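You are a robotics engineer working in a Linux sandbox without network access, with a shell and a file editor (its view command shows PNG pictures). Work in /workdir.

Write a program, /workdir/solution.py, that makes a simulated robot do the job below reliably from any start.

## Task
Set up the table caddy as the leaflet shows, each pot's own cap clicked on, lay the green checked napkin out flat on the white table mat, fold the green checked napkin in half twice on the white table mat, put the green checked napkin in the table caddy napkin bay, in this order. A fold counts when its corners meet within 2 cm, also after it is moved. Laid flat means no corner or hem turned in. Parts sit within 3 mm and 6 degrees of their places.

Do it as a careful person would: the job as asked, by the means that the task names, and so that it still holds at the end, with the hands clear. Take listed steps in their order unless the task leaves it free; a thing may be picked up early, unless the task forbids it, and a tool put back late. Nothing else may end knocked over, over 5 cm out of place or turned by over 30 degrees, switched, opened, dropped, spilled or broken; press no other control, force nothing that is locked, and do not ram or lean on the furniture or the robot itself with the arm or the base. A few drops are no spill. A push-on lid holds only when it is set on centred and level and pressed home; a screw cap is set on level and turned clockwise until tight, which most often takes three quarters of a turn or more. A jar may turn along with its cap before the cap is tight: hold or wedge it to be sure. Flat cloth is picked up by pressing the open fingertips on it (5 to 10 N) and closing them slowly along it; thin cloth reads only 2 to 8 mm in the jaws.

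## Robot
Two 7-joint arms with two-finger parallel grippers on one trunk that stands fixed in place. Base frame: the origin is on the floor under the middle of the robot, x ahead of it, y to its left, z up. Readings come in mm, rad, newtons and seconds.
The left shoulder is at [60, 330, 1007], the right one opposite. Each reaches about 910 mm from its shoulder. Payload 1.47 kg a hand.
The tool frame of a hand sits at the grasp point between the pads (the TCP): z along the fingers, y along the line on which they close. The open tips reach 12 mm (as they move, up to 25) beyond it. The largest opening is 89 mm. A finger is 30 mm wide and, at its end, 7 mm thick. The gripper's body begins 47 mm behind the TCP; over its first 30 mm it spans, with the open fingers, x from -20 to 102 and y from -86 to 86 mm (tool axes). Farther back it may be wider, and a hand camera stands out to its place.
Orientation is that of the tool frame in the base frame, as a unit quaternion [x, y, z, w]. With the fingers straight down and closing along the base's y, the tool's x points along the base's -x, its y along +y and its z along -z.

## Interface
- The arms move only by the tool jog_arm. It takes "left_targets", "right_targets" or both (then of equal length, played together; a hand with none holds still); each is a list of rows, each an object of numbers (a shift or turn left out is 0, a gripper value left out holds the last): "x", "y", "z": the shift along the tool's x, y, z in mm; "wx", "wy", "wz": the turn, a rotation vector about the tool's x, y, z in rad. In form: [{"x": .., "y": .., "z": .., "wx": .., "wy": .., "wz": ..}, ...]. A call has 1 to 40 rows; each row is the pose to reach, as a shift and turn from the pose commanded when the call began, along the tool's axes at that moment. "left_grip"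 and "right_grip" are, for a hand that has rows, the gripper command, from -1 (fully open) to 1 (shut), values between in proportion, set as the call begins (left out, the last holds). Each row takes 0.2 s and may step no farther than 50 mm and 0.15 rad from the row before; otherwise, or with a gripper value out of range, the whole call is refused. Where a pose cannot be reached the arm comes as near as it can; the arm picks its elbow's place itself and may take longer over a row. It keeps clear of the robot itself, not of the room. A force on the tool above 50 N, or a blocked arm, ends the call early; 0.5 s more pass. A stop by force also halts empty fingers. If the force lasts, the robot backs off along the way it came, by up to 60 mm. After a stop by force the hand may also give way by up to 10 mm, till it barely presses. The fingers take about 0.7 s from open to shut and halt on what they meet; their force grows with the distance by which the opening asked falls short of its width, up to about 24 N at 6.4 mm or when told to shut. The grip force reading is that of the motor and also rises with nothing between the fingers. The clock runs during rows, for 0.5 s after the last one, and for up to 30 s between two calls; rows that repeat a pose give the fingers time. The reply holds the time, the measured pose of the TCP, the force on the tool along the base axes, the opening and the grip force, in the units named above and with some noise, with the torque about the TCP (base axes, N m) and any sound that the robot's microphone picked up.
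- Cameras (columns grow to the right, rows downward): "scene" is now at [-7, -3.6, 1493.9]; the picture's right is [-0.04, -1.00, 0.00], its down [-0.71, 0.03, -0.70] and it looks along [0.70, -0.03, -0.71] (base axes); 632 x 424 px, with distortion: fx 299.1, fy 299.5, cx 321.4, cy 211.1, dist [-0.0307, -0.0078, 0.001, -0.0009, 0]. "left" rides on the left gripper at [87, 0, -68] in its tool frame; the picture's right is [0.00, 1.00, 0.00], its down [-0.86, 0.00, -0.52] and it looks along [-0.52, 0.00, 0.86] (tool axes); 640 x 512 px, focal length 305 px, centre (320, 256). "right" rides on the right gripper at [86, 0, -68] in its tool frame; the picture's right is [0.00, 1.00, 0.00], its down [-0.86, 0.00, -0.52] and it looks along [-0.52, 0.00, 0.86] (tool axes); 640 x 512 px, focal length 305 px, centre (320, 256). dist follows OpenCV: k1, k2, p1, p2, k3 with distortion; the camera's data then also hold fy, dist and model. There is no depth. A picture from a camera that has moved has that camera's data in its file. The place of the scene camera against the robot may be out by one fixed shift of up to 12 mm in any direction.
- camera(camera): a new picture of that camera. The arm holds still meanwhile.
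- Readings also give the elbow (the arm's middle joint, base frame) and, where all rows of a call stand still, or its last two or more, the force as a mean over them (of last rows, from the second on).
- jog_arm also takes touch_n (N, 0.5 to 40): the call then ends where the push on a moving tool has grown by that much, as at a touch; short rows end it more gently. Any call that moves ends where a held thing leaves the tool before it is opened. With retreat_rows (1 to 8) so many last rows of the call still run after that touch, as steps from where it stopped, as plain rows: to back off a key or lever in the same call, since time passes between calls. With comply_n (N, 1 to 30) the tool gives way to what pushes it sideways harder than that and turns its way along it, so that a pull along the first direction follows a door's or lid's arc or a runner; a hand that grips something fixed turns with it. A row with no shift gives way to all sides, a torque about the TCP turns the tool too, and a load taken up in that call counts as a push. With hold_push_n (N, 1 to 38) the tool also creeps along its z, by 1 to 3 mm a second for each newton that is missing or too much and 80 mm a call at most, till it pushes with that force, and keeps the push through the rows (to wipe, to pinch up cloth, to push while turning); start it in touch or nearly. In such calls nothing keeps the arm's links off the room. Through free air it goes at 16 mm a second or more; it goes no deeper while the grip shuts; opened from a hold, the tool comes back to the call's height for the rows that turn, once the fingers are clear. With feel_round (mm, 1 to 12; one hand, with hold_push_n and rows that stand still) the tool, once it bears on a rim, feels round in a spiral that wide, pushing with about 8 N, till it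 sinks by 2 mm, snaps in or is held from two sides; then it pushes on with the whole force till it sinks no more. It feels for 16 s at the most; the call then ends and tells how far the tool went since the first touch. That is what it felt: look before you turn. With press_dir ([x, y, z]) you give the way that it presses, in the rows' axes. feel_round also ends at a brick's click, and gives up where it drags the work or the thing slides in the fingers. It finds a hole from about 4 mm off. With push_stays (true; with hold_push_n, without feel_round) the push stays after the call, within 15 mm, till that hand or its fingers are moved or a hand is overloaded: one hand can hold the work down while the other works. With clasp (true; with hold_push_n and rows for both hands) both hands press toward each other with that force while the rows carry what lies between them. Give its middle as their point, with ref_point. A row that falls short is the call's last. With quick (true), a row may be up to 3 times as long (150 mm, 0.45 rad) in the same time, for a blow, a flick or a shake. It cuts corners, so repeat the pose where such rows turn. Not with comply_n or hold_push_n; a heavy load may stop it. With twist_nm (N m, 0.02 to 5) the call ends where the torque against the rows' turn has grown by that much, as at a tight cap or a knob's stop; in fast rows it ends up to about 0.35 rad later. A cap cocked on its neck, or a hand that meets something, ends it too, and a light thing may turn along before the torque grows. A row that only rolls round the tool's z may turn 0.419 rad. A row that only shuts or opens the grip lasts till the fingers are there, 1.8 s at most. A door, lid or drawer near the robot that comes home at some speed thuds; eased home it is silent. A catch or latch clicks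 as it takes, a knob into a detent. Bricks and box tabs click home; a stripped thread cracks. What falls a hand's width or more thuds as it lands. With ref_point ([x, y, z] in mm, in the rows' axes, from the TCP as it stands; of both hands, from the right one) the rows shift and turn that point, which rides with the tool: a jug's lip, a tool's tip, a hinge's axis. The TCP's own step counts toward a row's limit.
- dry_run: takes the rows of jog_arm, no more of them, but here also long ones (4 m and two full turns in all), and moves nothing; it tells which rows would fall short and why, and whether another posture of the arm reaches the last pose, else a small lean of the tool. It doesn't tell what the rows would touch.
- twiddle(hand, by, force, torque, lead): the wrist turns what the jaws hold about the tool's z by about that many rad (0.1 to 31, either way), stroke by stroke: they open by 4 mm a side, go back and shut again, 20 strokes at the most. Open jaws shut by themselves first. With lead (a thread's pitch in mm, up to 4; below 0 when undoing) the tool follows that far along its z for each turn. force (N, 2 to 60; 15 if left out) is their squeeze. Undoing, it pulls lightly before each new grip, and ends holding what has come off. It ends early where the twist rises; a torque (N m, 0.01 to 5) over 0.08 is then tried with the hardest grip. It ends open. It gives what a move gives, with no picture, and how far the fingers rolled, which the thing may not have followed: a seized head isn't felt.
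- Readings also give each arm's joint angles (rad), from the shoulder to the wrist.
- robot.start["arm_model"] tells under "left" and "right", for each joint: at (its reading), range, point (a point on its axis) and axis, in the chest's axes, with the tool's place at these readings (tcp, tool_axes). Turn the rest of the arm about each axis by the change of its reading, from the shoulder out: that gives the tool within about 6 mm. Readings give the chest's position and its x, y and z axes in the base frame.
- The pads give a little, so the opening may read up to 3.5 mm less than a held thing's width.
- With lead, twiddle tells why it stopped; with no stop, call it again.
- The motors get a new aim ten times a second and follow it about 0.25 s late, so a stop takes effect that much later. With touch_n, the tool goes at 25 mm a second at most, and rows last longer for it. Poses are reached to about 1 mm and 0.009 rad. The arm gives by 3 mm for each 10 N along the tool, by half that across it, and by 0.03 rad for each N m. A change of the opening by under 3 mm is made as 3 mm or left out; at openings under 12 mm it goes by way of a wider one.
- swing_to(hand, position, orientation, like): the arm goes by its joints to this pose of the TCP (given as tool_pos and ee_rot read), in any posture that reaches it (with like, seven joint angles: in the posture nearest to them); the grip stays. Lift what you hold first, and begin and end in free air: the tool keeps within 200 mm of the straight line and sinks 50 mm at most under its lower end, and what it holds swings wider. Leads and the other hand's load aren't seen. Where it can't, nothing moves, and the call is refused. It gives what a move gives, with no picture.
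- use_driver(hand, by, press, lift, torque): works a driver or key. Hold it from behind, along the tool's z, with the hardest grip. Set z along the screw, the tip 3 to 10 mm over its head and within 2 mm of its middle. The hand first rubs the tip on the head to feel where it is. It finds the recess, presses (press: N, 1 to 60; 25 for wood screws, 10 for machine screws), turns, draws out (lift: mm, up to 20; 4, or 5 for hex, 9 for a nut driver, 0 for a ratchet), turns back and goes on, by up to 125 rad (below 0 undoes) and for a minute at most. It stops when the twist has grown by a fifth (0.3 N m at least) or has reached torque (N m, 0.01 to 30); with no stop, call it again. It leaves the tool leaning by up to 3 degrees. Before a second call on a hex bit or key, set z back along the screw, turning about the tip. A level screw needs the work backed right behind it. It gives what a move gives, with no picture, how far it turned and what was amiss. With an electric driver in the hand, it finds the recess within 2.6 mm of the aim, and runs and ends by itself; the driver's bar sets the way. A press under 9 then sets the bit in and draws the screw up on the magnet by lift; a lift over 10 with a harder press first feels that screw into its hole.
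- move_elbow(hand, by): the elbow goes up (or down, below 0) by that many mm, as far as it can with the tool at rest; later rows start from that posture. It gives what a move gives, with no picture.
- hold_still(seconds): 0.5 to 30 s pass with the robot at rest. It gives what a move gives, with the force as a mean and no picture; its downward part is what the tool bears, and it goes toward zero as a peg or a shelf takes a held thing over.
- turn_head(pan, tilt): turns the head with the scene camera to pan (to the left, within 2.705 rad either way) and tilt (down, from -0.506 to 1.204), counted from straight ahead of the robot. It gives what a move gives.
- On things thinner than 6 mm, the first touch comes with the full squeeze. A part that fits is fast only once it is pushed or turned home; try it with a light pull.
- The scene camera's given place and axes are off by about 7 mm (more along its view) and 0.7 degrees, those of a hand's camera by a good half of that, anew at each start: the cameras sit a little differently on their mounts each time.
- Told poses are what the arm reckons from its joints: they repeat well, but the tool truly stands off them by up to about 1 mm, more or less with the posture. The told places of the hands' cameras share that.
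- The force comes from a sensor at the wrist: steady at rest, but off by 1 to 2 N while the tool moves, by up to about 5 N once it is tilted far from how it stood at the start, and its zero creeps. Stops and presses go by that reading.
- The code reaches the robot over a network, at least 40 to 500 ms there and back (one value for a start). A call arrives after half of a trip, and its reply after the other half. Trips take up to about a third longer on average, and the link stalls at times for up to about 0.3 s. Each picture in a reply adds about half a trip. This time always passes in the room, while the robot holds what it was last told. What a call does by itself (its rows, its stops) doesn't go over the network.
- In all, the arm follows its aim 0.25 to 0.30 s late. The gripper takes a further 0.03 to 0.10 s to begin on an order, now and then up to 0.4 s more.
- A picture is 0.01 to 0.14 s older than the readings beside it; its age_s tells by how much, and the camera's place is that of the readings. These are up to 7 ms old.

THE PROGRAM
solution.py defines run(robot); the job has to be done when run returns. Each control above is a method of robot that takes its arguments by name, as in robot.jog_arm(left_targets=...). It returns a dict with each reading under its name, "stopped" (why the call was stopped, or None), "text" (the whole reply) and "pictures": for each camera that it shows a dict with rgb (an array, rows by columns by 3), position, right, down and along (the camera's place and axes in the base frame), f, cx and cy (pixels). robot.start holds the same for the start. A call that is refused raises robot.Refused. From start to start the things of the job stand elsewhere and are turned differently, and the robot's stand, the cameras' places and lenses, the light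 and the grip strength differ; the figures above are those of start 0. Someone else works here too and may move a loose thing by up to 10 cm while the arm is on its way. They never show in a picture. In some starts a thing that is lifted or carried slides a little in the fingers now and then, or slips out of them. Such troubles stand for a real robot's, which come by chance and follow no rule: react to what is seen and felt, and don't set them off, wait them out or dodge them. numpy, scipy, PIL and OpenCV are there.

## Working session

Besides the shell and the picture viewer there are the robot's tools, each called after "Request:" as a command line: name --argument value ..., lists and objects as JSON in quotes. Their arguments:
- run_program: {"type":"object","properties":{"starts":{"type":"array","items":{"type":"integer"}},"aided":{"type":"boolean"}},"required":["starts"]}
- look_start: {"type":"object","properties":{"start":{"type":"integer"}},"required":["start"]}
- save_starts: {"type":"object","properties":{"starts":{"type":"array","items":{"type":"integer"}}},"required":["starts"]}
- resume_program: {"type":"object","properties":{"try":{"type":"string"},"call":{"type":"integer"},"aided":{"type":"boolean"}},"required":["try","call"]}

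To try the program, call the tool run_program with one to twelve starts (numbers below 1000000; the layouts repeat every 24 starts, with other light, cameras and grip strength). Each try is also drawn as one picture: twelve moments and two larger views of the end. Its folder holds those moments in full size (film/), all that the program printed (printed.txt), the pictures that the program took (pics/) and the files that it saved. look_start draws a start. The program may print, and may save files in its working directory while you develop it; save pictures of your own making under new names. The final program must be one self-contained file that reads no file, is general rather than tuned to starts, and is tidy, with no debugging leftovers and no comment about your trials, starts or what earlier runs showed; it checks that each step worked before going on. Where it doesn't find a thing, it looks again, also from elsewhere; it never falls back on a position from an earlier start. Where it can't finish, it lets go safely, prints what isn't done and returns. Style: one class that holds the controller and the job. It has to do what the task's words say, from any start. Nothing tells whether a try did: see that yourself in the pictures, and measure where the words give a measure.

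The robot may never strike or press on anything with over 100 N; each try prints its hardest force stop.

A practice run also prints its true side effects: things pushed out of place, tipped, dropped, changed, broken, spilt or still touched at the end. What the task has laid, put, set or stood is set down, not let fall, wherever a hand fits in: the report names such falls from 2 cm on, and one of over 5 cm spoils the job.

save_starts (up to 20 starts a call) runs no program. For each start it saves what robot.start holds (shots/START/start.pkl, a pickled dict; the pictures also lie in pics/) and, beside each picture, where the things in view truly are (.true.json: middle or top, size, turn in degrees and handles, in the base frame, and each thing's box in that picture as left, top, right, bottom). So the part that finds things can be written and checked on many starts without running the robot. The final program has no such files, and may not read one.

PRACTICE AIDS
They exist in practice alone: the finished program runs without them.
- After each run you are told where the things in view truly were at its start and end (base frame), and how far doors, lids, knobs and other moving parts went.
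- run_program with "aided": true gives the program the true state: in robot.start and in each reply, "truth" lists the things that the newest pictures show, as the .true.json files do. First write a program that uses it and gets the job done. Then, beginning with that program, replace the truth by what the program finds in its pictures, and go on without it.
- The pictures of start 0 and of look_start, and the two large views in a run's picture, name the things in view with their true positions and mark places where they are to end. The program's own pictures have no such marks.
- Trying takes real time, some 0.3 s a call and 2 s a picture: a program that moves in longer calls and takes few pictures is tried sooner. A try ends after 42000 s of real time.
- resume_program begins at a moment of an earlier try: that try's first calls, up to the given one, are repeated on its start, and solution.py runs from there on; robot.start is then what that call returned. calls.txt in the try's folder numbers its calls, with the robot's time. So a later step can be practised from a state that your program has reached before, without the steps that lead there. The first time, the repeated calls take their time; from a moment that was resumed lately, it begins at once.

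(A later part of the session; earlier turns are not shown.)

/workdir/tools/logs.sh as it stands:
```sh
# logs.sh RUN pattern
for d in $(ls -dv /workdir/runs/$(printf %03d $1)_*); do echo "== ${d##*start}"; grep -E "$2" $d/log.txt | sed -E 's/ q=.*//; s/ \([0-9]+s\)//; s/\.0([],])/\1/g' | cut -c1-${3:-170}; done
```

Request:
run_program --starts '[0,1,2,3,4,5,8,9,10,11]' --aided true

```text
start 0: the program ran to its end; ended at 121 s after 51 calls; force stops 0; side effects: green napkin is still touched; picture: runs/009_start0/film.png
truly, at the start (base frame, mm): wooden table caddy middle [688.0, -230.0, 756.0], turned -96.0 degrees; salt cellar middle [579.0, -414.0, 778.0], turned 173.0 degrees; pepper pot middle [648.0, -422.0, 778.0], turned 173.0 degrees; toothpick pot middle [718.0, -430.0, 778.0], turned 173.0 degrees; white pot cap middle [640.0, -492.0, 755.0], turned 173.0 degrees; red pot cap middle [709.0, -500.0, 755.0], turned 173.0 degrees; green pot cap middle [570.0, -484.0, 755.0], turned 173.0 degrees; green checked napkin middle [688.0, 350.0, 759.0], its own corners [[692.0, 364.0, 741.0], [604.0, 409.0, 741.0], [657.0, 300.0, 741.0], [834.0, 322.0, 741.0]], 25% lying open; white table mat top [735.0, 79.0, 740.0], turned -90.0 degrees; table caddy napkin bay top [721.0, -233.0, 746.0], turned -96.0 degrees
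truly, at the end (base frame, mm): wooden table caddy middle [688.0, -230.0, 756.0], turned -96.0 degrees; salt cellar middle [579.0, -414.0, 778.0], turned 173.0 degrees; pepper pot middle [648.0, -422.0, 778.0], turned 173.0 degrees; toothpick pot middle [718.0, -430.0, 778.0], turned 173.0 degrees; white pot cap middle [640.0, -492.0, 755.0], turned 173.0 degrees; red pot cap middle [709.0, -500.0, 755.0], turned 173.0 degrees; green checked napkin middle [559.0, 292.0, 826.0], its own corners [[617.0, 216.0, 741.0], [556.0, 154.0, 741.0], [601.0, 310.0, 757.0], [579.0, 342.0, 929.0]], 22% lying open; white table mat top [735.0, 79.0, 740.0], turned -90.0 degrees; table caddy napkin bay top [721.0, -233.0, 746.0], turned -96.0 degrees

start 1: the program ran to its end; ended at 108 s after 53 calls; force stops 0; side effects: none; picture: runs/009_start1/film.png
truly, at the start (base frame, mm): wooden table caddy middle [696.0, -240.0, 756.0], turned -78.0 degrees; salt cellar middle [605.0, -418.0, 778.0], turned 180.0 degrees; pepper pot middle [675.0, -418.0, 778.0], turned 180.0 degrees; toothpick pot middle [745.0, -418.0, 778.0], turned 180.0 degrees; white pot cap middle [675.0, -488.0, 755.0], turned 180.0 degrees; red pot cap middle [745.0, -488.0, 755.0], turned 180.0 degrees; green pot cap middle [605.0, -488.0, 755.0], turned 180.0 degrees; green checked napkin middle [688.0, 350.0, 759.0], its own corners [[692.0, 364.0, 741.0], [604.0, 409.0, 741.0], [657.0, 300.0, 741.0], [834.0, 322.0, 741.0]], 25% lying open; white table mat top [735.0, 79.0, 740.0], turned -90.0 degrees; table caddy napkin bay top [728.0, -233.0, 746.0], turned -78.0 degrees
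truly, at the end (base frame, mm): wooden table caddy middle [696.0, -240.0, 756.0], turned -78.0 degrees; salt cellar middle [605.0, -418.0, 778.0], turned 180.0 degrees; pepper pot middle [675.0, -418.0, 778.0], turned 180.0 degrees; white pot cap middle [675.0, -488.0, 755.0], turned 180.0 degrees; red pot cap middle [745.0, -488.0, 755.0], turned 180.0 degrees; green checked napkin middle [594.0, 170.0, 744.0], its own corners [[686.0, -17.0, 746.0], [620.0, 26.0, 741.0], [583.0, 355.0, 741.0], [620.0, 295.0, 741.0]], 54% lying open; white table mat top [735.0, 79.0, 740.0], turned -90.0 degrees; table caddy napkin bay top [728.0, -233.0, 746.0], turned -78.0 degrees

start 2: the program ran to its end; ended at 114 s after 51 calls; force stops 0; side effects: green napkin is still touched; picture: runs/009_start2/film.png
truly, at the start (base frame, mm): wooden table caddy middle [729.0, -226.0, 756.0], turned -98.0 degrees; salt cellar middle [620.0, -430.0, 778.0], turned -173.0 degrees; pepper pot middle [689.0, -422.0, 778.0], turned -173.0 degrees; toothpick pot middle [759.0, -414.0, 778.0], turned -173.0 degrees; white pot cap middle [697.0, -491.0, 755.0], turned -173.0 degrees; red pot cap middle [767.0, -483.0, 755.0], turned -173.0 degrees; green pot cap middle [628.0, -499.0, 755.0], turned -173.0 degrees; green checked napkin middle [688.0, 350.0, 759.0], its own corners [[692.0, 364.0, 741.0], [604.0, 409.0, 741.0], [657.0, 300.0, 741.0], [834.0, 322.0, 741.0]], 25% lying open; white table mat top [735.0, 79.0, 740.0], turned -90.0 degrees; table caddy napkin bay top [762.0, -231.0, 746.0], turned -98.0 degrees
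truly, at the end (base frame, mm): wooden table caddy middle [636.0, -237.0, 756.0], turned -99.0 degrees; salt cellar middle [620.0, -430.0, 778.0], turned -173.0 degrees; green pot cap middle [628.0, -499.0, 755.0], turned -173.0 degrees; green checked napkin middle [572.0, 276.0, 814.0], its own corners [[632.0, 189.0, 741.0], [581.0, 117.0, 741.0], [645.0, 308.0, 743.0], [568.0, 327.0, 980.0]], 26% lying open; white table mat top [735.0, 79.0, 740.0], turned -90.0 degrees; table caddy napkin bay top [668.0, -242.0, 746.0], turned -99.0 degrees

start 3: the program ran to its end; ended at 110 s after 53 calls; force stops 0; side effects: none; picture: runs/009_start3/film.png
truly, at the start (base frame, mm): wooden table caddy middle [700.0, -219.0, 756.0], turned -100.0 degrees; salt cellar middle [574.0, -427.0, 778.0], turned -173.0 degrees; pepper pot middle [644.0, -418.0, 778.0], turned -173.0 degrees; toothpick pot middle [713.0, -410.0, 778.0], turned -173.0 degrees; white pot cap middle [652.0, -488.0, 755.0], turned -173.0 degrees; red pot cap middle [722.0, -479.0, 755.0], turned -173.0 degrees; green pot cap middle [583.0, -496.0, 755.0], turned -173.0 degrees; green checked napkin middle [688.0, 350.0, 759.0], its own corners [[692.0, 364.0, 741.0], [604.0, 409.0, 741.0], [657.0, 300.0, 741.0], [834.0, 322.0, 741.0]], 25% lying open; white table mat top [735.0, 79.0, 740.0], turned -90.0 degrees; table caddy napkin bay top [733.0, -225.0, 746.0], turned -100.0 degrees
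truly, at the end (base frame, mm): wooden table caddy middle [700.0, -219.0, 756.0], turned -100.0 degrees; salt cellar middle [574.0, -427.0, 778.0], turned -173.0 degrees; pepper pot middle [644.0, -418.0, 778.0], turned -173.0 degrees; toothpick pot middle [713.0, -410.0, 778.0], turned -173.0 degrees; white pot cap middle [652.0, -488.0, 755.0], turned -173.0 degrees; red pot cap middle [722.0, -479.0, 755.0], turned -173.0 degrees; green checked napkin middle [604.0, 136.0, 744.0], its own corners [[694.0, -31.0, 746.0], [627.0, -20.0, 741.0], [609.0, 308.0, 741.0], [661.0, 284.0, 742.0]], 52% lying open; white table mat top [735.0, 79.0, 740.0], turned -90.0 degrees; table caddy napkin bay top [733.0, -225.0, 746.0], turned -100.0 degrees

start 4: the program ran to its end; ended at 123 s after 51 calls; force stops 0; side effects: none; picture: runs/009_start4/film.png
truly, at the start (base frame, mm): wooden table caddy middle [713.0, -215.0, 756.0], turned -83.0 degrees; salt cellar middle [606.0, -400.0, 778.0], turned 166.0 degrees; pepper pot middle [673.0, -417.0, 778.0], turned 166.0 degrees; toothpick pot middle [741.0, -434.0, 778.0], turned 166.0 degrees; white pot cap middle [656.0, -485.0, 755.0], turned 166.0 degrees; red pot cap middle [724.0, -502.0, 755.0], turned 166.0 degrees; green pot cap middle [589.0, -468.0, 755.0], turned 166.0 degrees; green checked napkin middle [688.0, 350.0, 759.0], its own corners [[692.0, 364.0, 741.0], [604.0, 409.0, 741.0], [657.0, 300.0, 741.0], [834.0, 322.0, 741.0]], 25% lying open; white table mat top [735.0, 79.0, 740.0], turned -90.0 degrees; table caddy napkin bay top [746.0, -210.0, 746.0], turned -83.0 degrees
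truly, at the end (base frame, mm): wooden table caddy middle [713.0, -215.0, 756.0], turned -83.0 degrees; salt cellar middle [606.0, -400.0, 778.0], turned 166.0 degrees; pepper pot middle [673.0, -417.0, 778.0], turned 166.0 degrees; white pot cap middle [656.0, -485.0, 755.0], turned 166.0 degrees; red pot cap middle [724.0, -502.0, 755.0], turned 166.0 degrees; green checked napkin middle [579.0, 136.0, 744.0], its own corners [[631.0, -39.0, 741.0], [584.0, -18.0, 741.0], [560.0, 311.0, 741.0], [595.0, 256.0, 741.0]], 53% lying open; white table mat top [735.0, 79.0, 740.0], turned -90.0 degrees; table caddy napkin bay top [746.0, -210.0, 746.0], turned -83.0 degrees

start 5: the program ran to its end; ended at 111 s after 53 calls; force stops 0; side effects: none; picture: runs/009_start5/film.png
truly, at the start (base frame, mm): wooden table caddy middle [733.0, -250.0, 756.0], turned -91.0 degrees; salt cellar middle [605.0, -418.0, 778.0], turned 180.0 degrees; pepper pot middle [675.0, -418.0, 778.0], turned 180.0 degrees; toothpick pot middle [745.0, -418.0, 778.0], turned 180.0 degrees; white pot cap middle [675.0, -488.0, 755.0], turned 180.0 degrees; red pot cap middle [745.0, -488.0, 755.0], turned 180.0 degrees; green pot cap middle [605.0, -488.0, 755.0], turned 180.0 degrees; green checked napkin middle [688.0, 350.0, 759.0], its own corners [[692.0, 364.0, 741.0], [604.0, 409.0, 741.0], [657.0, 300.0, 741.0], [834.0, 322.0, 741.0]], 25% lying open; white table mat top [735.0, 79.0, 740.0], turned -90.0 degrees; table caddy napkin bay top [766.0, -250.0, 746.0], turned -91.0 degrees; little grey board middle [675.0, -453.0, 744.0], turned -90.0 degrees
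truly, at the end (base frame, mm): wooden table caddy middle [733.0, -250.0, 756.0], turned -91.0 degrees; salt cellar middle [605.0, -418.0, 778.0], turned 180.0 degrees; pepper pot middle [675.0, -418.0, 778.0], turned 180.0 degrees; toothpick pot middle [745.0, -418.0, 778.0], turned 180.0 degrees; red pot cap middle [745.0, -488.0, 755.0], turned 180.0 degrees; green checked napkin middle [595.0, 107.0, 743.0], its own corners [[651.0, -64.0, 742.0], [614.0, -54.0, 741.0], [596.0, 273.0, 741.0], [632.0, 262.0, 742.0]], 51% lying open; white table mat top [735.0, 79.0, 740.0], turned -90.0 degrees; table caddy napkin bay top [766.0, -250.0, 746.0], turned -91.0 degrees; table caddy leaflet middle [1040.0, -73.0, 873.0], turned -92.0 degrees

start 8: the program ran to its end; ended at 113 s after 51 calls; force stops 0; side effects: none; picture: runs/009_start8/film.png
truly, at the start (base frame, mm): wooden table caddy middle [725.0, -229.0, 756.0], turned -82.0 degrees; salt cellar middle [621.0, -428.0, 778.0], turned -172.0 degrees; pepper pot middle [691.0, -419.0, 778.0], turned -172.0 degrees; toothpick pot middle [760.0, -409.0, 778.0], turned -172.0 degrees; white pot cap middle [700.0, -488.0, 755.0], turned -172.0 degrees; red pot cap middle [770.0, -478.0, 755.0], turned -172.0 degrees; green pot cap middle [631.0, -498.0, 755.0], turned -172.0 degrees; green checked napkin middle [688.0, 350.0, 759.0], its own corners [[692.0, 364.0, 741.0], [604.0, 409.0, 741.0], [657.0, 300.0, 741.0], [834.0, 322.0, 741.0]], 25% lying open; white table mat top [735.0, 79.0, 740.0], turned -90.0 degrees; table caddy napkin bay top [758.0, -224.0, 746.0], turned -82.0 degrees
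truly, at the end (base frame, mm): wooden table caddy middle [725.0, -229.0, 756.0], turned -82.0 degrees; salt cellar middle [621.0, -428.0, 778.0], turned -172.0 degrees; pepper pot middle [691.0, -419.0, 778.0], turned -172.0 degrees; toothpick pot middle [760.0, -409.0, 778.0], turned -172.0 degrees; white pot cap middle [700.0, -488.0, 755.0], turned -172.0 degrees; red pot cap middle [770.0, -478.0, 755.0], turned -172.0 degrees; green checked napkin middle [597.0, 113.0, 744.0], its own corners [[641.0, -50.0, 742.0], [616.0, -50.0, 741.0], [605.0, 281.0, 741.0], [623.0, 269.0, 746.0]], 48% lying open; white table mat top [735.0, 79.0, 740.0], turned -90.0 degrees; table caddy napkin bay top [758.0, -224.0, 746.0], turned -82.0 degrees

start 9: the program ran to its end; ended at 126 s after 53 calls; force stops 0; side effects: none; picture: runs/009_start9/film.png
truly, at the start (base frame, mm): wooden table caddy middle [723.0, -243.0, 756.0], turned -93.0 degrees; salt cellar middle [581.0, -423.0, 778.0], turned 180.0 degrees; pepper pot middle [651.0, -423.0, 778.0], turned 180.0 degrees; toothpick pot middle [721.0, -423.0, 778.0], turned 180.0 degrees; white pot cap middle [650.0, -493.0, 755.0], turned 180.0 degrees; red pot cap middle [720.0, -493.0, 755.0], turned 180.0 degrees; green pot cap middle [580.0, -493.0, 755.0], turned 180.0 degrees; green checked napkin middle [688.0, 350.0, 759.0], its own corners [[692.0, 364.0, 741.0], [604.0, 409.0, 741.0], [657.0, 300.0, 741.0], [834.0, 322.0, 741.0]], 25% lying open; white table mat top [735.0, 79.0, 740.0], turned -90.0 degrees; table caddy napkin bay top [756.0, -245.0, 746.0], turned -93.0 degrees
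truly, at the end (base frame, mm): wooden table caddy middle [723.0, -243.0, 756.0], turned -93.0 degrees; salt cellar middle [581.0, -423.0, 778.0], turned 180.0 degrees; pepper pot middle [651.0, -423.0, 778.0], turned 180.0 degrees; white pot cap middle [650.0, -493.0, 755.0], turned 180.0 degrees; red pot cap middle [720.0, -493.0, 755.0], turned 180.0 degrees; green checked napkin middle [581.0, 127.0, 745.0], its own corners [[634.0, -34.0, 746.0], [593.0, -26.0, 741.0], [565.0, 303.0, 741.0], [604.0, 265.0, 741.0]], 48% lying open; white table mat top [735.0, 79.0, 740.0], turned -90.0 degrees; table caddy napkin bay top [756.0, -245.0, 746.0], turned -93.0 degrees

start 10: the program ran to its end; ended at 102 s after 51 calls; force stops 0; side effects: none; picture: runs/009_start10/film.png
truly, at the start (base frame, mm): wooden table caddy middle [707.0, -222.0, 756.0], turned -91.0 degrees; salt cellar middle [612.0, -418.0, 778.0], turned 177.0 degrees; pepper pot middle [682.0, -421.0, 778.0], turned 177.0 degrees; toothpick pot middle [752.0, -425.0, 778.0], turned 177.0 degrees; white pot cap middle [679.0, -491.0, 755.0], turned 177.0 degrees; red pot cap middle [749.0, -495.0, 755.0], turned 177.0 degrees; green pot cap middle [609.0, -488.0, 755.0], turned 177.0 degrees; green checked napkin middle [688.0, 350.0, 759.0], its own corners [[692.0, 364.0, 741.0], [604.0, 409.0, 741.0], [657.0, 300.0, 741.0], [834.0, 322.0, 741.0]], 25% lying open; white table mat top [735.0, 79.0, 740.0], turned -90.0 degrees; table caddy napkin bay top [740.0, -222.0, 746.0], turned -91.0 degrees
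truly, at the end (base frame, mm): wooden table caddy middle [707.0, -222.0, 756.0], turned -91.0 degrees; salt cellar middle [612.0, -418.0, 778.0], turned 177.0 degrees; pepper pot middle [682.0, -421.0, 778.0], turned 177.0 degrees; toothpick pot middle [752.0, -425.0, 778.0], turned 177.0 degrees; red pot cap middle [749.0, -495.0, 755.0], turned 177.0 degrees; green checked napkin middle [619.0, 74.0, 744.0], its own corners [[668.0, -81.0, 743.0], [669.0, -94.0, 741.0], [660.0, 235.0, 741.0], [660.0, 238.0, 743.0]], 40% lying open; white table mat top [735.0, 79.0, 740.0], turned -90.0 degrees; table caddy napkin bay top [740.0, -222.0, 746.0], turned -91.0 degrees; table caddy leaflet middle [1034.0, -133.0, 873.0], turned -93.0 degrees

start 11: the program crashed; ended at 98 s after 48 calls; force stops 0; side effects: none; picture: runs/009_start11/film.png
truly, at the start (base frame, mm): wooden table caddy middle [711.0, -233.0, 756.0], turned -84.0 degrees; salt cellar middle [590.0, -408.0, 778.0], turned 171.0 degrees; pepper pot middle [659.0, -419.0, 778.0], turned 171.0 degrees; toothpick pot middle [728.0, -429.0, 778.0], turned 171.0 degrees; white pot cap middle [649.0, -488.0, 755.0], turned 171.0 degrees; red pot cap middle [718.0, -498.0, 755.0], turned 171.0 degrees; green pot cap middle [579.0, -478.0, 755.0], turned 171.0 degrees; green checked napkin middle [688.0, 350.0, 759.0], its own corners [[692.0, 364.0, 741.0], [604.0, 409.0, 741.0], [657.0, 300.0, 741.0], [834.0, 322.0, 741.0]], 25% lying open; white table mat top [735.0, 79.0, 740.0], turned -90.0 degrees; table caddy napkin bay top [744.0, -229.0, 746.0], turned -84.0 degrees
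truly, at the end (base frame, mm): wooden table caddy middle [711.0, -233.0, 756.0], turned -84.0 degrees; salt cellar middle [590.0, -408.0, 778.0], turned 171.0 degrees; pepper pot middle [659.0, -419.0, 778.0], turned 171.0 degrees; toothpick pot middle [728.0, -429.0, 778.0], turned 171.0 degrees; white pot cap middle [649.0, -488.0, 755.0], turned 171.0 degrees; red pot cap middle [718.0, -498.0, 755.0], turned 171.0 degrees; green pot cap middle [579.0, -478.0, 755.0], turned 171.0 degrees; green checked napkin middle [739.0, 234.0, 753.0], its own corners [[789.0, 270.0, 741.0], [887.0, 163.0, 741.0], [834.0, 265.0, 741.0], [578.0, 281.0, 741.0]], 32% lying open; white table mat top [735.0, 79.0, 740.0], turned -90.0 degrees; table caddy napkin bay top [744.0, -229.0, 746.0], turned -84.0 degrees; table caddy leaflet middle [1059.0, -84.0, 873.0], turned -109.0 degrees
Traceback (most recent call last):
  File "solution.py", line 219, in run
    both([pr(520, 780), pr(425, 800)], step=30)
    ~~~~^^^^^^^^^^^^^^^^^^^^^^^^^^^^^^^^^^^^^^^
  File "solution.py", line 184, in both
    def both(W, **kw): return b.go({'left': [w[0] for w in W], 'right': [w[1] for w in W]}, **kw)
                              ~~~~^^^^^^^^^^^^^^^^^^^^^^^^^^^^^^^^^^^^^^^^^^^^^^^^^^^^^^^^^^^^^^^
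  File "solution.py", line 71, in go
    r = s.call('jog_arm', **a, **k); rows = rows[40:]
  File "solution.py", line 41, in call
    r = getattr(s.r, name)(**k)
Refused: row 1 steps farther than a row can; nothing moved
```

```bash
cd /workdir; python3 tools/multi.py 9 10 0.39 500,950,-130,370 kite mid flat fold; bash tools/logs.sh 9 '^(   !|   napkin (flat|fold))' 120 | grep -v 'touch\|pushes\|push of'
```

```text
== 0
   ! stopped in row 1 (left hand): the force on the tool changed by as much as was asked; the commanded pose now lies on
   ! stopped in row 1 (right hand): the force on the tool changed by as much as was asked; the commanded pose now lies o
   ! stopped in row 5 (right hand): the force on the tool changed by as much as was asked; the commanded pose now lies o
   ! stopped in row 1 (right hand): the force on the tool changed by as much as was asked; the commanded pose now lies o
   ! stopped in row 6 (left hand): the force on the tool changed by as much as was asked; the commanded pose now lies on
   napkin flat [[587, -70, 741], [887, -38, 741], [849, 265, 741], [585, 259, 741]] 0.88 757.0
   ! stopped in row 1 (left hand): the force on the tool changed by as much as was asked; the commanded pose now lies on
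   ! stopped in row 1 (right hand): the force on the tool changed by as much as was asked; the commanded pose now lies o
   ! the left forearm leant on something, up to 21 N
   ! stopped in row 12 (left hand): the arm was blocked; the commanded pose is now the measured one
   napkin fold [[617, 216, 741], [556, 154, 741], [580, 312, 755], [578, 342, 928]] 0.21 1001.0
== 1
   ! stopped in row 1 (left hand): the force on the tool changed by as much as was asked; the commanded pose now lies on
   ! stopped in row 1 (right hand): the force on the tool changed by as much as was asked; the commanded pose now lies o
   ! stopped in row 4 (left hand): the force on the tool changed by as much as was asked; the commanded pose now lies on
   ! stopped in row 1 (right hand): the force on the tool changed by as much as was asked; the commanded pose now lies o
   ! stopped in row 5 (left hand): the force on the tool changed by as much as was asked; the commanded pose now lies on
   napkin flat [[578, -71, 741], [886, -38, 741], [812, 278, 741], [577, 258, 741]] 0.86 757.0
   ! stopped in row 1 (left hand): the force on the tool changed by as much as was asked; the commanded pose now lies on
   ! stopped in row 1 (right hand): the force on the tool changed by as much as was asked; the commanded pose now lies o
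   napkin fold [[686, -17, 746], [620, 26, 741], [583, 355, 741], [620, 295, 741]] 0.54 762.0
== 2
   ! stopped in row 1 (left hand): the force on the tool changed by as much as was asked; the commanded pose now lies on
   ! stopped in row 1 (right hand): the force on the tool changed by as much as was asked; the commanded pose now lies o
   ! stopped in row 6 (left hand): the force on the tool changed by as much as was asked; the commanded pose now lies on
   ! stopped in row 1 (right hand): the force on the tool changed by as much as was asked; the commanded pose now lies o
   ! stopped in row 4 (right hand): the force on the tool changed by as much as was asked; the commanded pose now lies o
   napkin flat [[576, -70, 741], [888, -37, 741], [843, 261, 741], [575, 255, 741]] 0.88 759.0
   ! stopped in row 1 (left hand): the force on the tool changed by as much as was asked; the commanded pose now lies on
   ! stopped in row 1 (right hand): the force on the tool changed by as much as was asked; the commanded pose now lies o
   napkin fold [[632, 189, 741], [581, 117, 741], [644, 308, 743], [567, 327, 980]] 0.26 1001.0
== 3
   ! stopped in row 1 (left hand): the force on the tool changed by as much as was asked; the commanded pose now lies on
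   ! stopped in row 1 (right hand): the force on the tool changed by as much as was asked; the commanded pose now lies o
   ! stopped in row 6 (left hand): the force on the tool changed by as much as was asked; the commanded pose now lies on
   ! stopped in row 1 (right hand): the force on the tool changed by as much as was asked; the commanded pose now lies o
   ! stopped in row 6 (left hand): the force on the tool changed by as much as was asked; the commanded pose now lies on
   napkin flat [[577, -68, 741], [887, -30, 741], [815, 287, 742], [578, 260, 741]] 0.87 760.0
   ! stopped in row 1 (left hand): the force on the tool changed by as much as was asked; the commanded pose now lies on
   ! stopped in row 1 (right hand): the force on the tool changed by as much as was asked; the commanded pose now lies o
   napkin fold [[694, -31, 746], [627, -20, 741], [609, 308, 741], [661, 284, 742]] 0.52 765.0
== 4
   ! stopped in row 1 (left hand): the force on the tool changed by as much as was asked; the commanded pose now lies on
   ! stopped in row 1 (right hand): the force on the tool changed by as much as was asked; the commanded pose now lies o
   ! stopped in row 7 (right hand): the force on the tool changed by as much as was asked; the commanded pose now lies o
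   ! stopped in row 1 (right hand): the force on the tool changed by as much as was asked; the commanded pose now lies o
   ! stopped in row 6 (left hand): the force on the tool changed by as much as was asked; the commanded pose now lies on
   napkin flat [[585, -70, 741], [886, -40, 741], [844, 284, 741], [580, 255, 741]] 0.87 757.0
   ! stopped in row 1 (left hand): the force on the tool changed by as much as was asked; the commanded pose now lies on
   ! stopped in row 1 (right hand): the force on the tool changed by as much as was asked; the commanded pose now lies o
   napkin fold [[631, -39, 741], [584, -18, 741], [560, 311, 741], [595, 256, 741]] 0.53 767.0
== 5
   ! stopped in row 1 (left hand): the force on the tool changed by as much as was asked; the commanded pose now lies on
   ! stopped in row 1 (right hand): the force on the tool changed by as much as was asked; the commanded pose now lies o
   ! stopped in row 10 (right hand): the force on the tool changed by as much as was asked; the commanded pose now lies 
   ! stopped in row 1 (right hand): the force on the tool changed by as much as was asked; the commanded pose now lies o
   ! stopped in row 5 (left hand): the force on the tool changed by as much as was asked; the commanded pose now lies on
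   napkin flat [[585, -70, 741], [888, -64, 743], [872, 263, 741], [602, 258, 741]] 0.89 756.0
   ! stopped in row 1 (left hand): the force on the tool changed by as much as was asked; the commanded pose now lies on
   ! stopped in row 1 (right hand): the force on the tool changed by as much as was asked; the commanded pose now lies o
   ! the left forearm leant on something, up to 25 N
   ! stopped in row 10 (left hand): the arm was blocked; the commanded pose is now the measured one
   napkin fold [[651, -64, 742], [614, -54, 741], [596, 273, 741], [632, 262, 742]] 0.51 758.0
== 8
   ! stopped in row 1 (left hand): the force on the tool changed by as much as was asked; the commanded pose now lies on
   ! stopped in row 1 (right hand): the force on the tool changed by as much as was asked; the commanded pose now lies o
   ! stopped in row 9 (right hand): the force on the tool changed by as much as was asked; the commanded pose now lies o
   ! stopped in row 1 (right hand): the force on the tool changed by as much as was asked; the commanded pose now lies o
   ! stopped in row 5 (right hand): the force on the tool changed by as much as was asked; the commanded pose now lies o
   napkin flat [[587, -70, 741], [890, -38, 742], [847, 290, 741], [581, 258, 741]] 0.88 757.0
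   ! stopped in row 1 (left hand): the force on the tool changed by as much as was asked; the commanded pose now lies on
   ! stopped in row 1 (right hand): the force on the tool changed by as much as was asked; the commanded pose now lies o
   ! the left forearm leant on something, up to 17 N
   ! stopped in row 10 (left hand): the arm was blocked; the commanded pose is now the measured one
   napkin fold [[641, -50, 742], [616, -50, 741], [605, 281, 741], [623, 269, 746]] 0.48 773.0
== 9
   ! stopped in row 1 (left hand): the force on the tool changed by as much as was asked; the commanded pose now lies on
   ! stopped in row 1 (right hand): the force on the tool changed by as much as was asked; the commanded pose now lies o
   ! stopped in row 6 (left hand): the force on the tool changed by as much as was asked; the commanded pose now lies on
   ! stopped in row 1 (right hand): the force on the tool changed by as much as was asked; the commanded pose now lies o
   ! stopped in row 5 (right hand): the force on the tool changed by as much as was asked; the commanded pose now lies o
   napkin flat [[587, -67, 741], [887, -35, 741], [841, 290, 741], [579, 260, 741]] 0.88 756.0
   ! stopped in row 1 (left hand): the force on the tool changed by as much as was asked; the commanded pose now lies on
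   ! stopped in row 1 (right hand): the force on the tool changed by as much as was asked; the commanded pose now lies o
   napkin fold [[634, -34, 746], [593, -26, 741], [565, 303, 741], [604, 265, 741]] 0.48 774.0
== 10
   ! stopped in row 1 (left hand): the force on the tool changed by as much as was asked; the commanded pose now lies on
   ! stopped in row 1 (right hand): the force on the tool changed by as much as was asked; the commanded pose now lies o
   ! stopped in row 10 (right hand): the force on the tool changed by as much as was asked; the commanded pose now lies 
   ! stopped in row 1 (right hand): the force on the tool changed by as much as was asked; the commanded pose now lies o
   ! stopped in row 5 (right hand): the force on the tool changed by as much as was asked; the commanded pose now lies o
   napkin flat [[586, -68, 741], [887, -29, 741], [801, 284, 741], [534, 251, 741]] 0.88 768.0
   ! stopped in row 1 (left hand): the force on the tool changed by as much as was asked; the commanded pose now lies on
   ! stopped in row 1 (right hand): the force on the tool changed by as much as was asked; the commanded pose now lies o
   ! the left forearm leant on something, up to 23 N
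   ! stopped in row 10 (left hand): the arm was blocked (forearm on something outside); the commanded pose is now the me
   napkin fold [[668, -81, 743], [669, -94, 741], [660, 235, 741], [660, 238, 743]] 0.4 773.0
== 11
   ! stopped in row 1 (left hand): the force on the tool changed by as much as was asked; the commanded pose now lies on
   ! stopped in row 1 (right hand): the force on the tool changed by as much as was asked; the commanded pose now lies o
   ! stopped in row 4 (right hand): the force on the tool changed by as much as was asked; the commanded pose now lies o
   ! right hand out of reach, approached as far as the arm can: row 5 (row 5: the arm would meet the other arm; short by
   napkin flat [[789, 270, 741], [887, 163, 741], [834, 265, 741], [578, 281, 741]] 0.32 792.0
   ! right hand out of reach, approached as far as the arm can: row 21 (row 21: the arm is stretched; short by 7.0 mm an
   ! right hand out of reach, approached as far as the arm can: row 1 (row 1: the arm is stretched; short by 21.0 mm and
   ! right hand out of reach, approached as far as the arm can: row 3 (row 3: joint 4 at its end (1 is at the shoulder);
```

View /workdir/view/a.png

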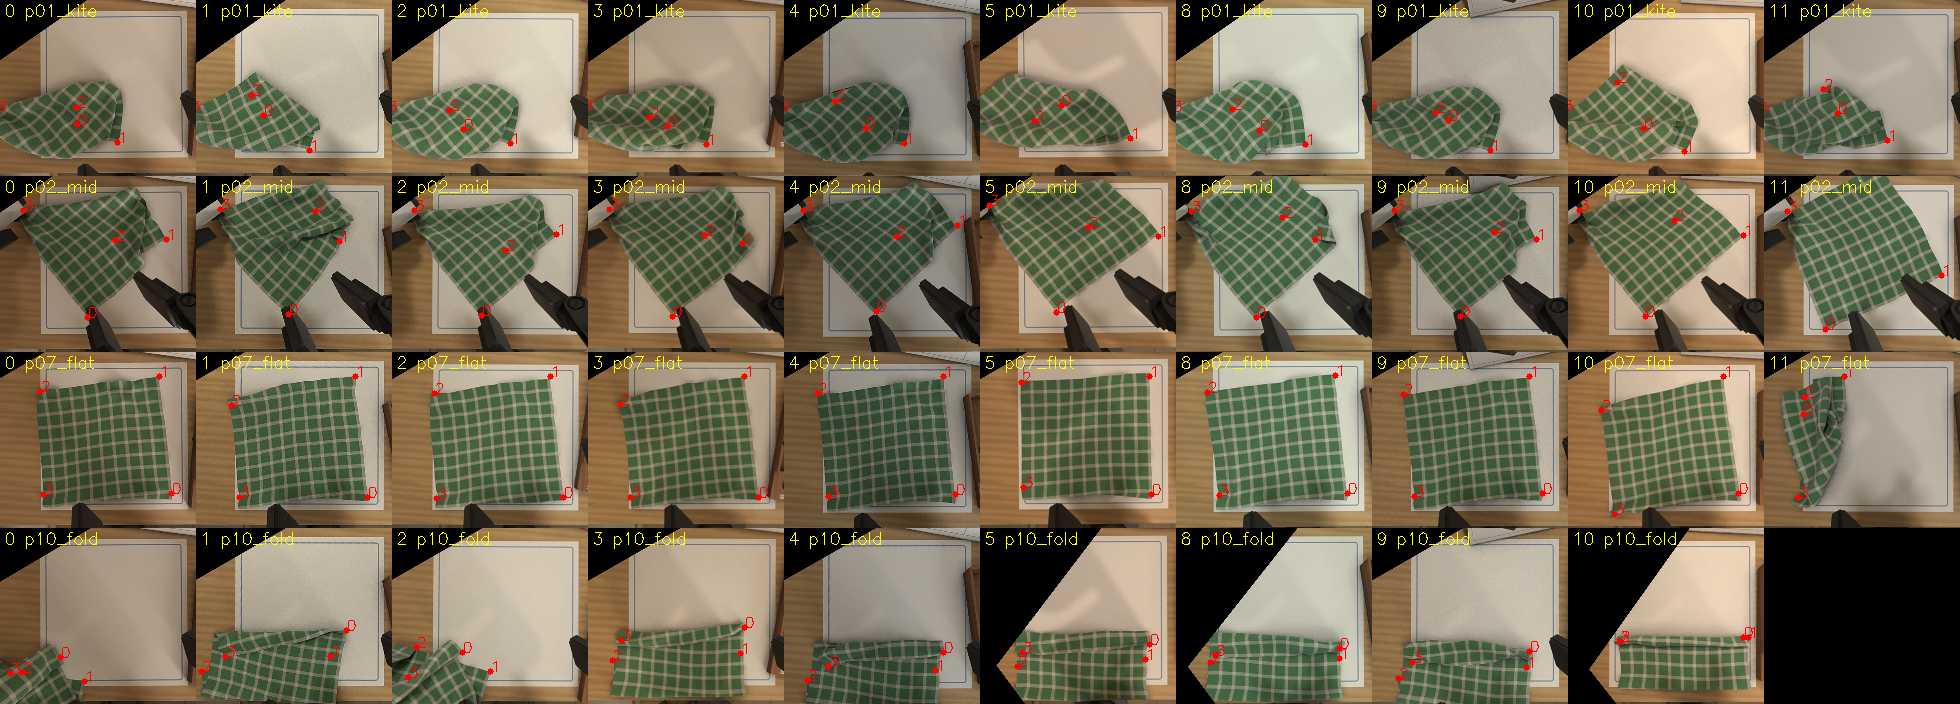

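```bash
cd /workdir; ls; ls dev tools runs | head -80; cat dev/core.py
```

```text
dev
pics
runs
shots
solution.py
start0
tools
view
dev:
base.py
core.py
e1.py
e2.py
e3.py
e4.py
e5.py
e6.py
vis.py
which.py

runs:
002_start1
004_start0
005_start0
006_start0
006_start1
007_start0
007_start1
007_start2
007_start3
007_start4
007_start5
008_start0
008_start1
008_start2
008_start3
008_start4
008_start5
009_start0
009_start1
009_start10
009_start11
009_start2
009_start3
009_start4
009_start5
009_start8
009_start9

tools:
geo.py
logs.sh
multi.py
sheet.py
starts.py
import numpy as np, cv2, pickle, time
from scipy.spatial.transform import Rotation as Rot
LOG = open('log.txt', 'w')
def print(*a):
    LOG.write(' '.join(map(str, a)) + '\n'); LOG.flush()
np.set_printoptions(precision=1, suppress=True, linewidth=160, legacy='1.25')
DOWN = Rot.from_matrix([[1, 0, 0], [0, -1, 0], [0, 0, -1]])
SH = {'left': np.array([60, 330, 1007.]), 'right': np.array([60, -330, 1007.])}
TIP = 24.
def unit(v): v = np.asarray(v, float); return v / max(np.linalg.norm(v), 1e-9)
def deg(v): return np.degrees(np.arctan2(v[1], v[0]))
def vec(a): return np.array([np.cos(np.radians(a)), np.sin(np.radians(a))])
def wrap(a): return (a + 180) % 360 - 180
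def az(h, p): return deg(np.asarray(p[:2]) - SH[h][:2])
def P(xy, z, yaw, lean=(0, 0)): return np.array([xy[0], xy[1], z, yaw, lean[0], lean[1]], float)
def rot(s): return Rot.from_rotvec(np.radians([s[5], -s[4], 0])) * Rot.from_euler('z', s[3], degrees=True) * DOWN
def wrist_span(h, s):
    z = rot(s).apply([0, 0, 1]); c = s[:3] - 271 * z - SH[h]
    return np.linalg.norm(c - 76 * unit(c - z * (c @ z)))
def within(h, s, span=605):
    """s leant outward as far as the arm needs"""
    r = vec(az(h, s)); c = s[:3] - SH[h]
    top = 74 + np.degrees(np.arctan2(c[2], np.hypot(c[0], c[1])))
    s = s.copy()
    while wrist_span(h, s) > span and s[4:] @ r < top: s[4:] += 0.5 * r
    return s

class Base:
    def __init__(s, robot):
        s.r = robot; s.last = robot.start; s.n = 0; s.dt = 0
    def pose(s, h):
        return np.array(s.last[h + '_tool_pos'], float), Rot.from_quat(s.last[h + '_ee_rot'])
    def at(s, h):
        p, R = s.pose(h); z = R.apply([0, 0, 1])
        lean = unit(z[:2]) * np.degrees(np.arccos(np.clip(-z[2], -1, 1)))
        x = (Rot.from_rotvec(np.radians([lean[1], -lean[0], 0])).inv() * R).apply([1, 0, 0])
        t = p + TIP * z; a = az(h, t)
        return P(t, t[2], a + wrap(deg(x) - a), lean)
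    def call(s, name, **k):
        t = time.time()
        r = getattr(s.r, name)(**k)
        s.last = {**s.last, **r}; s.reply = r; s.dt = time.time() - t
        for l in r['text'].split('\n'):
            if l != 'taken' and not l.startswith(('time', 'left_', 'right_', 'chest', 'head', 'left joints', 'right joints', 'stops so')): print('   !', l[:200])
        return r
    def show(s, tag, *hs):
        L = s.last
        for h in hs:
            print(f"{tag} t={L['time']} {h[0]} {s.at(h).round(0).astype(int).tolist()} F={L[h+'_force']} w={L[h+'_grip_width']} gf={L[h+'_grip_force']} q={np.round(L[h+'_joint angles'],2).tolist()} el={L[h+'_elbow']}")
    def go(s, paths, grip={}, step=45., turn=0.14, wait=0, span=605, **k):
        hs = list(paths); n = max(len(v) for v in paths.values())
        way = {h: [s.at(h)] + list(paths[h]) + [paths[h][-1]] * (n - len(paths[h])) for h in hs}
        tcp = lambda q: (q[:3] - TIP * rot(q).apply([0, 0, 1]), rot(q))
        rows = []
        for i in range(n):
            ends = {h: (way[h][i] if i == 0 else within(h, way[h][i], span), within(h, way[h][i + 1], span)) for h in hs}
            m = 1
            while True:
                seg = [{h: tcp(within(h, a + (b - a) * j / m, span + 15) if 0 < j < m else (a, b)[j > 0]) for h, (a, b) in ends.items()} for j in range(m + 1)]
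                big = max(max(np.linalg.norm(v[h][0] - u[h][0]) / step, (u[h][1].inv() * v[h][1]).magnitude() / turn) for u, v in zip(seg, seg[1:]) for h in hs)
                if big <= 1: break
                m = max(m + 1, int(m * big))
            rows += seg[1:]
        rows = [{h: s.pose(h) for h in hs}] * wait + rows
        while rows:
            a = {}
            for h in hs:
                p0, R0 = s.pose(h)
                a[h + '_targets'] = [dict(zip(('x', 'y', 'z', 'wx', 'wy', 'wz'), map(float, (*R0.inv().apply(r[h][0] - p0), *(R0.inv() * r[h][1]).as_rotvec())))) for r in rows[:40]]
                if h in grip: a[h + '_grip'] = 1 - 2 * grip[h] / 89
            r = s.call('jog_arm', **a, **k); rows = rows[40:]
            if r['stopped']: break
        return r
    def nudge(s, shifts, n=1, grip={}, **k):
        a = {}
        for h, d in shifts.items():
            v = s.pose(h)[1].inv().apply(d)
            a[h + '_targets'] = [dict(zip('xyz', map(float, v * (i + 1) / n))) for i in range(n)]
            if h in grip: a[h + '_grip'] = 1 - 2 * grip[h] / 89
        return s.call('jog_arm', **a, **k)
    def swing(s, h, q):
        q = within(h, q); R = rot(q); sg = -1 if h == 'left' else 1
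        return s.call('swing_to', hand=h, position=(q[:3] - TIP * R.apply([0, 0, 1])).tolist(), orientation=R.as_quat().tolist(),
                      like=[np.radians(az(h, q)) * sg, 0.4, 0, 1.4, 0, 1.0, np.radians(wrap(q[3] - az(h, q))) * -sg])
    def look(s, cam, name=None):
        r = s.call('camera', camera=cam)
        pic = r['pictures'][cam]
        s.n += 1
        pickle.dump({'pic': pic, 'truth': r.get('truth'), 'read': {k:v for k,v in s.last.items() if k not in ('pictures','truth','text')}}, open(f'p{s.n:02d}_{name or cam}.pkl', 'wb'))
        for t in r.get('truth') or []:
            if t['name'] == 'green checked napkin': print('   napkin', name, t['own_corners'], t['lies_open'], t['top_z'])
        return pic
    def truth(s, name):
        for t in s.last.get('truth') or []:
            if t['name'] == name: return t
    def pinch_pose(s, h, xy, yaw):
        q = P(xy, 741, yaw)
        for t in range(0, 50):
            q[4:] = t * vec(yaw)
            if wrist_span(h, q) < 612: break
        else: q[4:] = 0
        return q
    def pinch(s, spec, w=50, plain=False, layers=1):
        dip = {h: 15 * np.sin(np.radians(np.hypot(*q[4:]))) for h, q in spec.items()}
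        s.go({h: [q + [0, 0, 70, 0, 0, 0], q + [0, 0, dip[h] + 9 + 3 * layers, 0, 0, 0]] for h, q in spec.items()}, {h: w for h in spec}, step=48, span=640)
        for h in spec:
            s.nudge({h: [0, 0, -30]}, touch_n=4); s.show('touch', h)
            if not plain:
                d = s.pose(h)[1].inv().apply([0, 0, -1]).tolist()
                s.nudge({h: [0, 0, 0]}, 3, hold_push_n=7, press_dir=d)
                s.nudge({h: [0, 0, 0]}, 4, {h: 0}, hold_push_n=7, press_dir=d); s.show('shut', h)
        if plain:
            s.nudge({h: [0, 0, -1.5] for h in spec}, 1); s.show('press', *spec)
            s.nudge({h: [0, 0, 1] for h in spec}, 1, {h: w / 2 for h in spec}); s.show('half', *spec)
            s.nudge({h: [0, 0, 0] for h in spec}, 2, {h: 0 for h in spec}); s.show('shut', *spec)
        s.nudge({h: [0, 0, 15] for h in spec}); s.show('held', *spec)
    def stretch(s, most):
        l, r = s.at('left'), s.at('right'); u = unit(l[:3] - r[:3]); d = np.linalg.norm(l[:3] - r[:3])
        e = (most - d) / 2
        s.nudge({'left': u * e, 'right': -u * e}, max(1, int(e / 5)), touch_n=3); s.show('taut', 'left', 'right')
        return np.linalg.norm(s.at('left')[:3] - s.at('right')[:3])
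```

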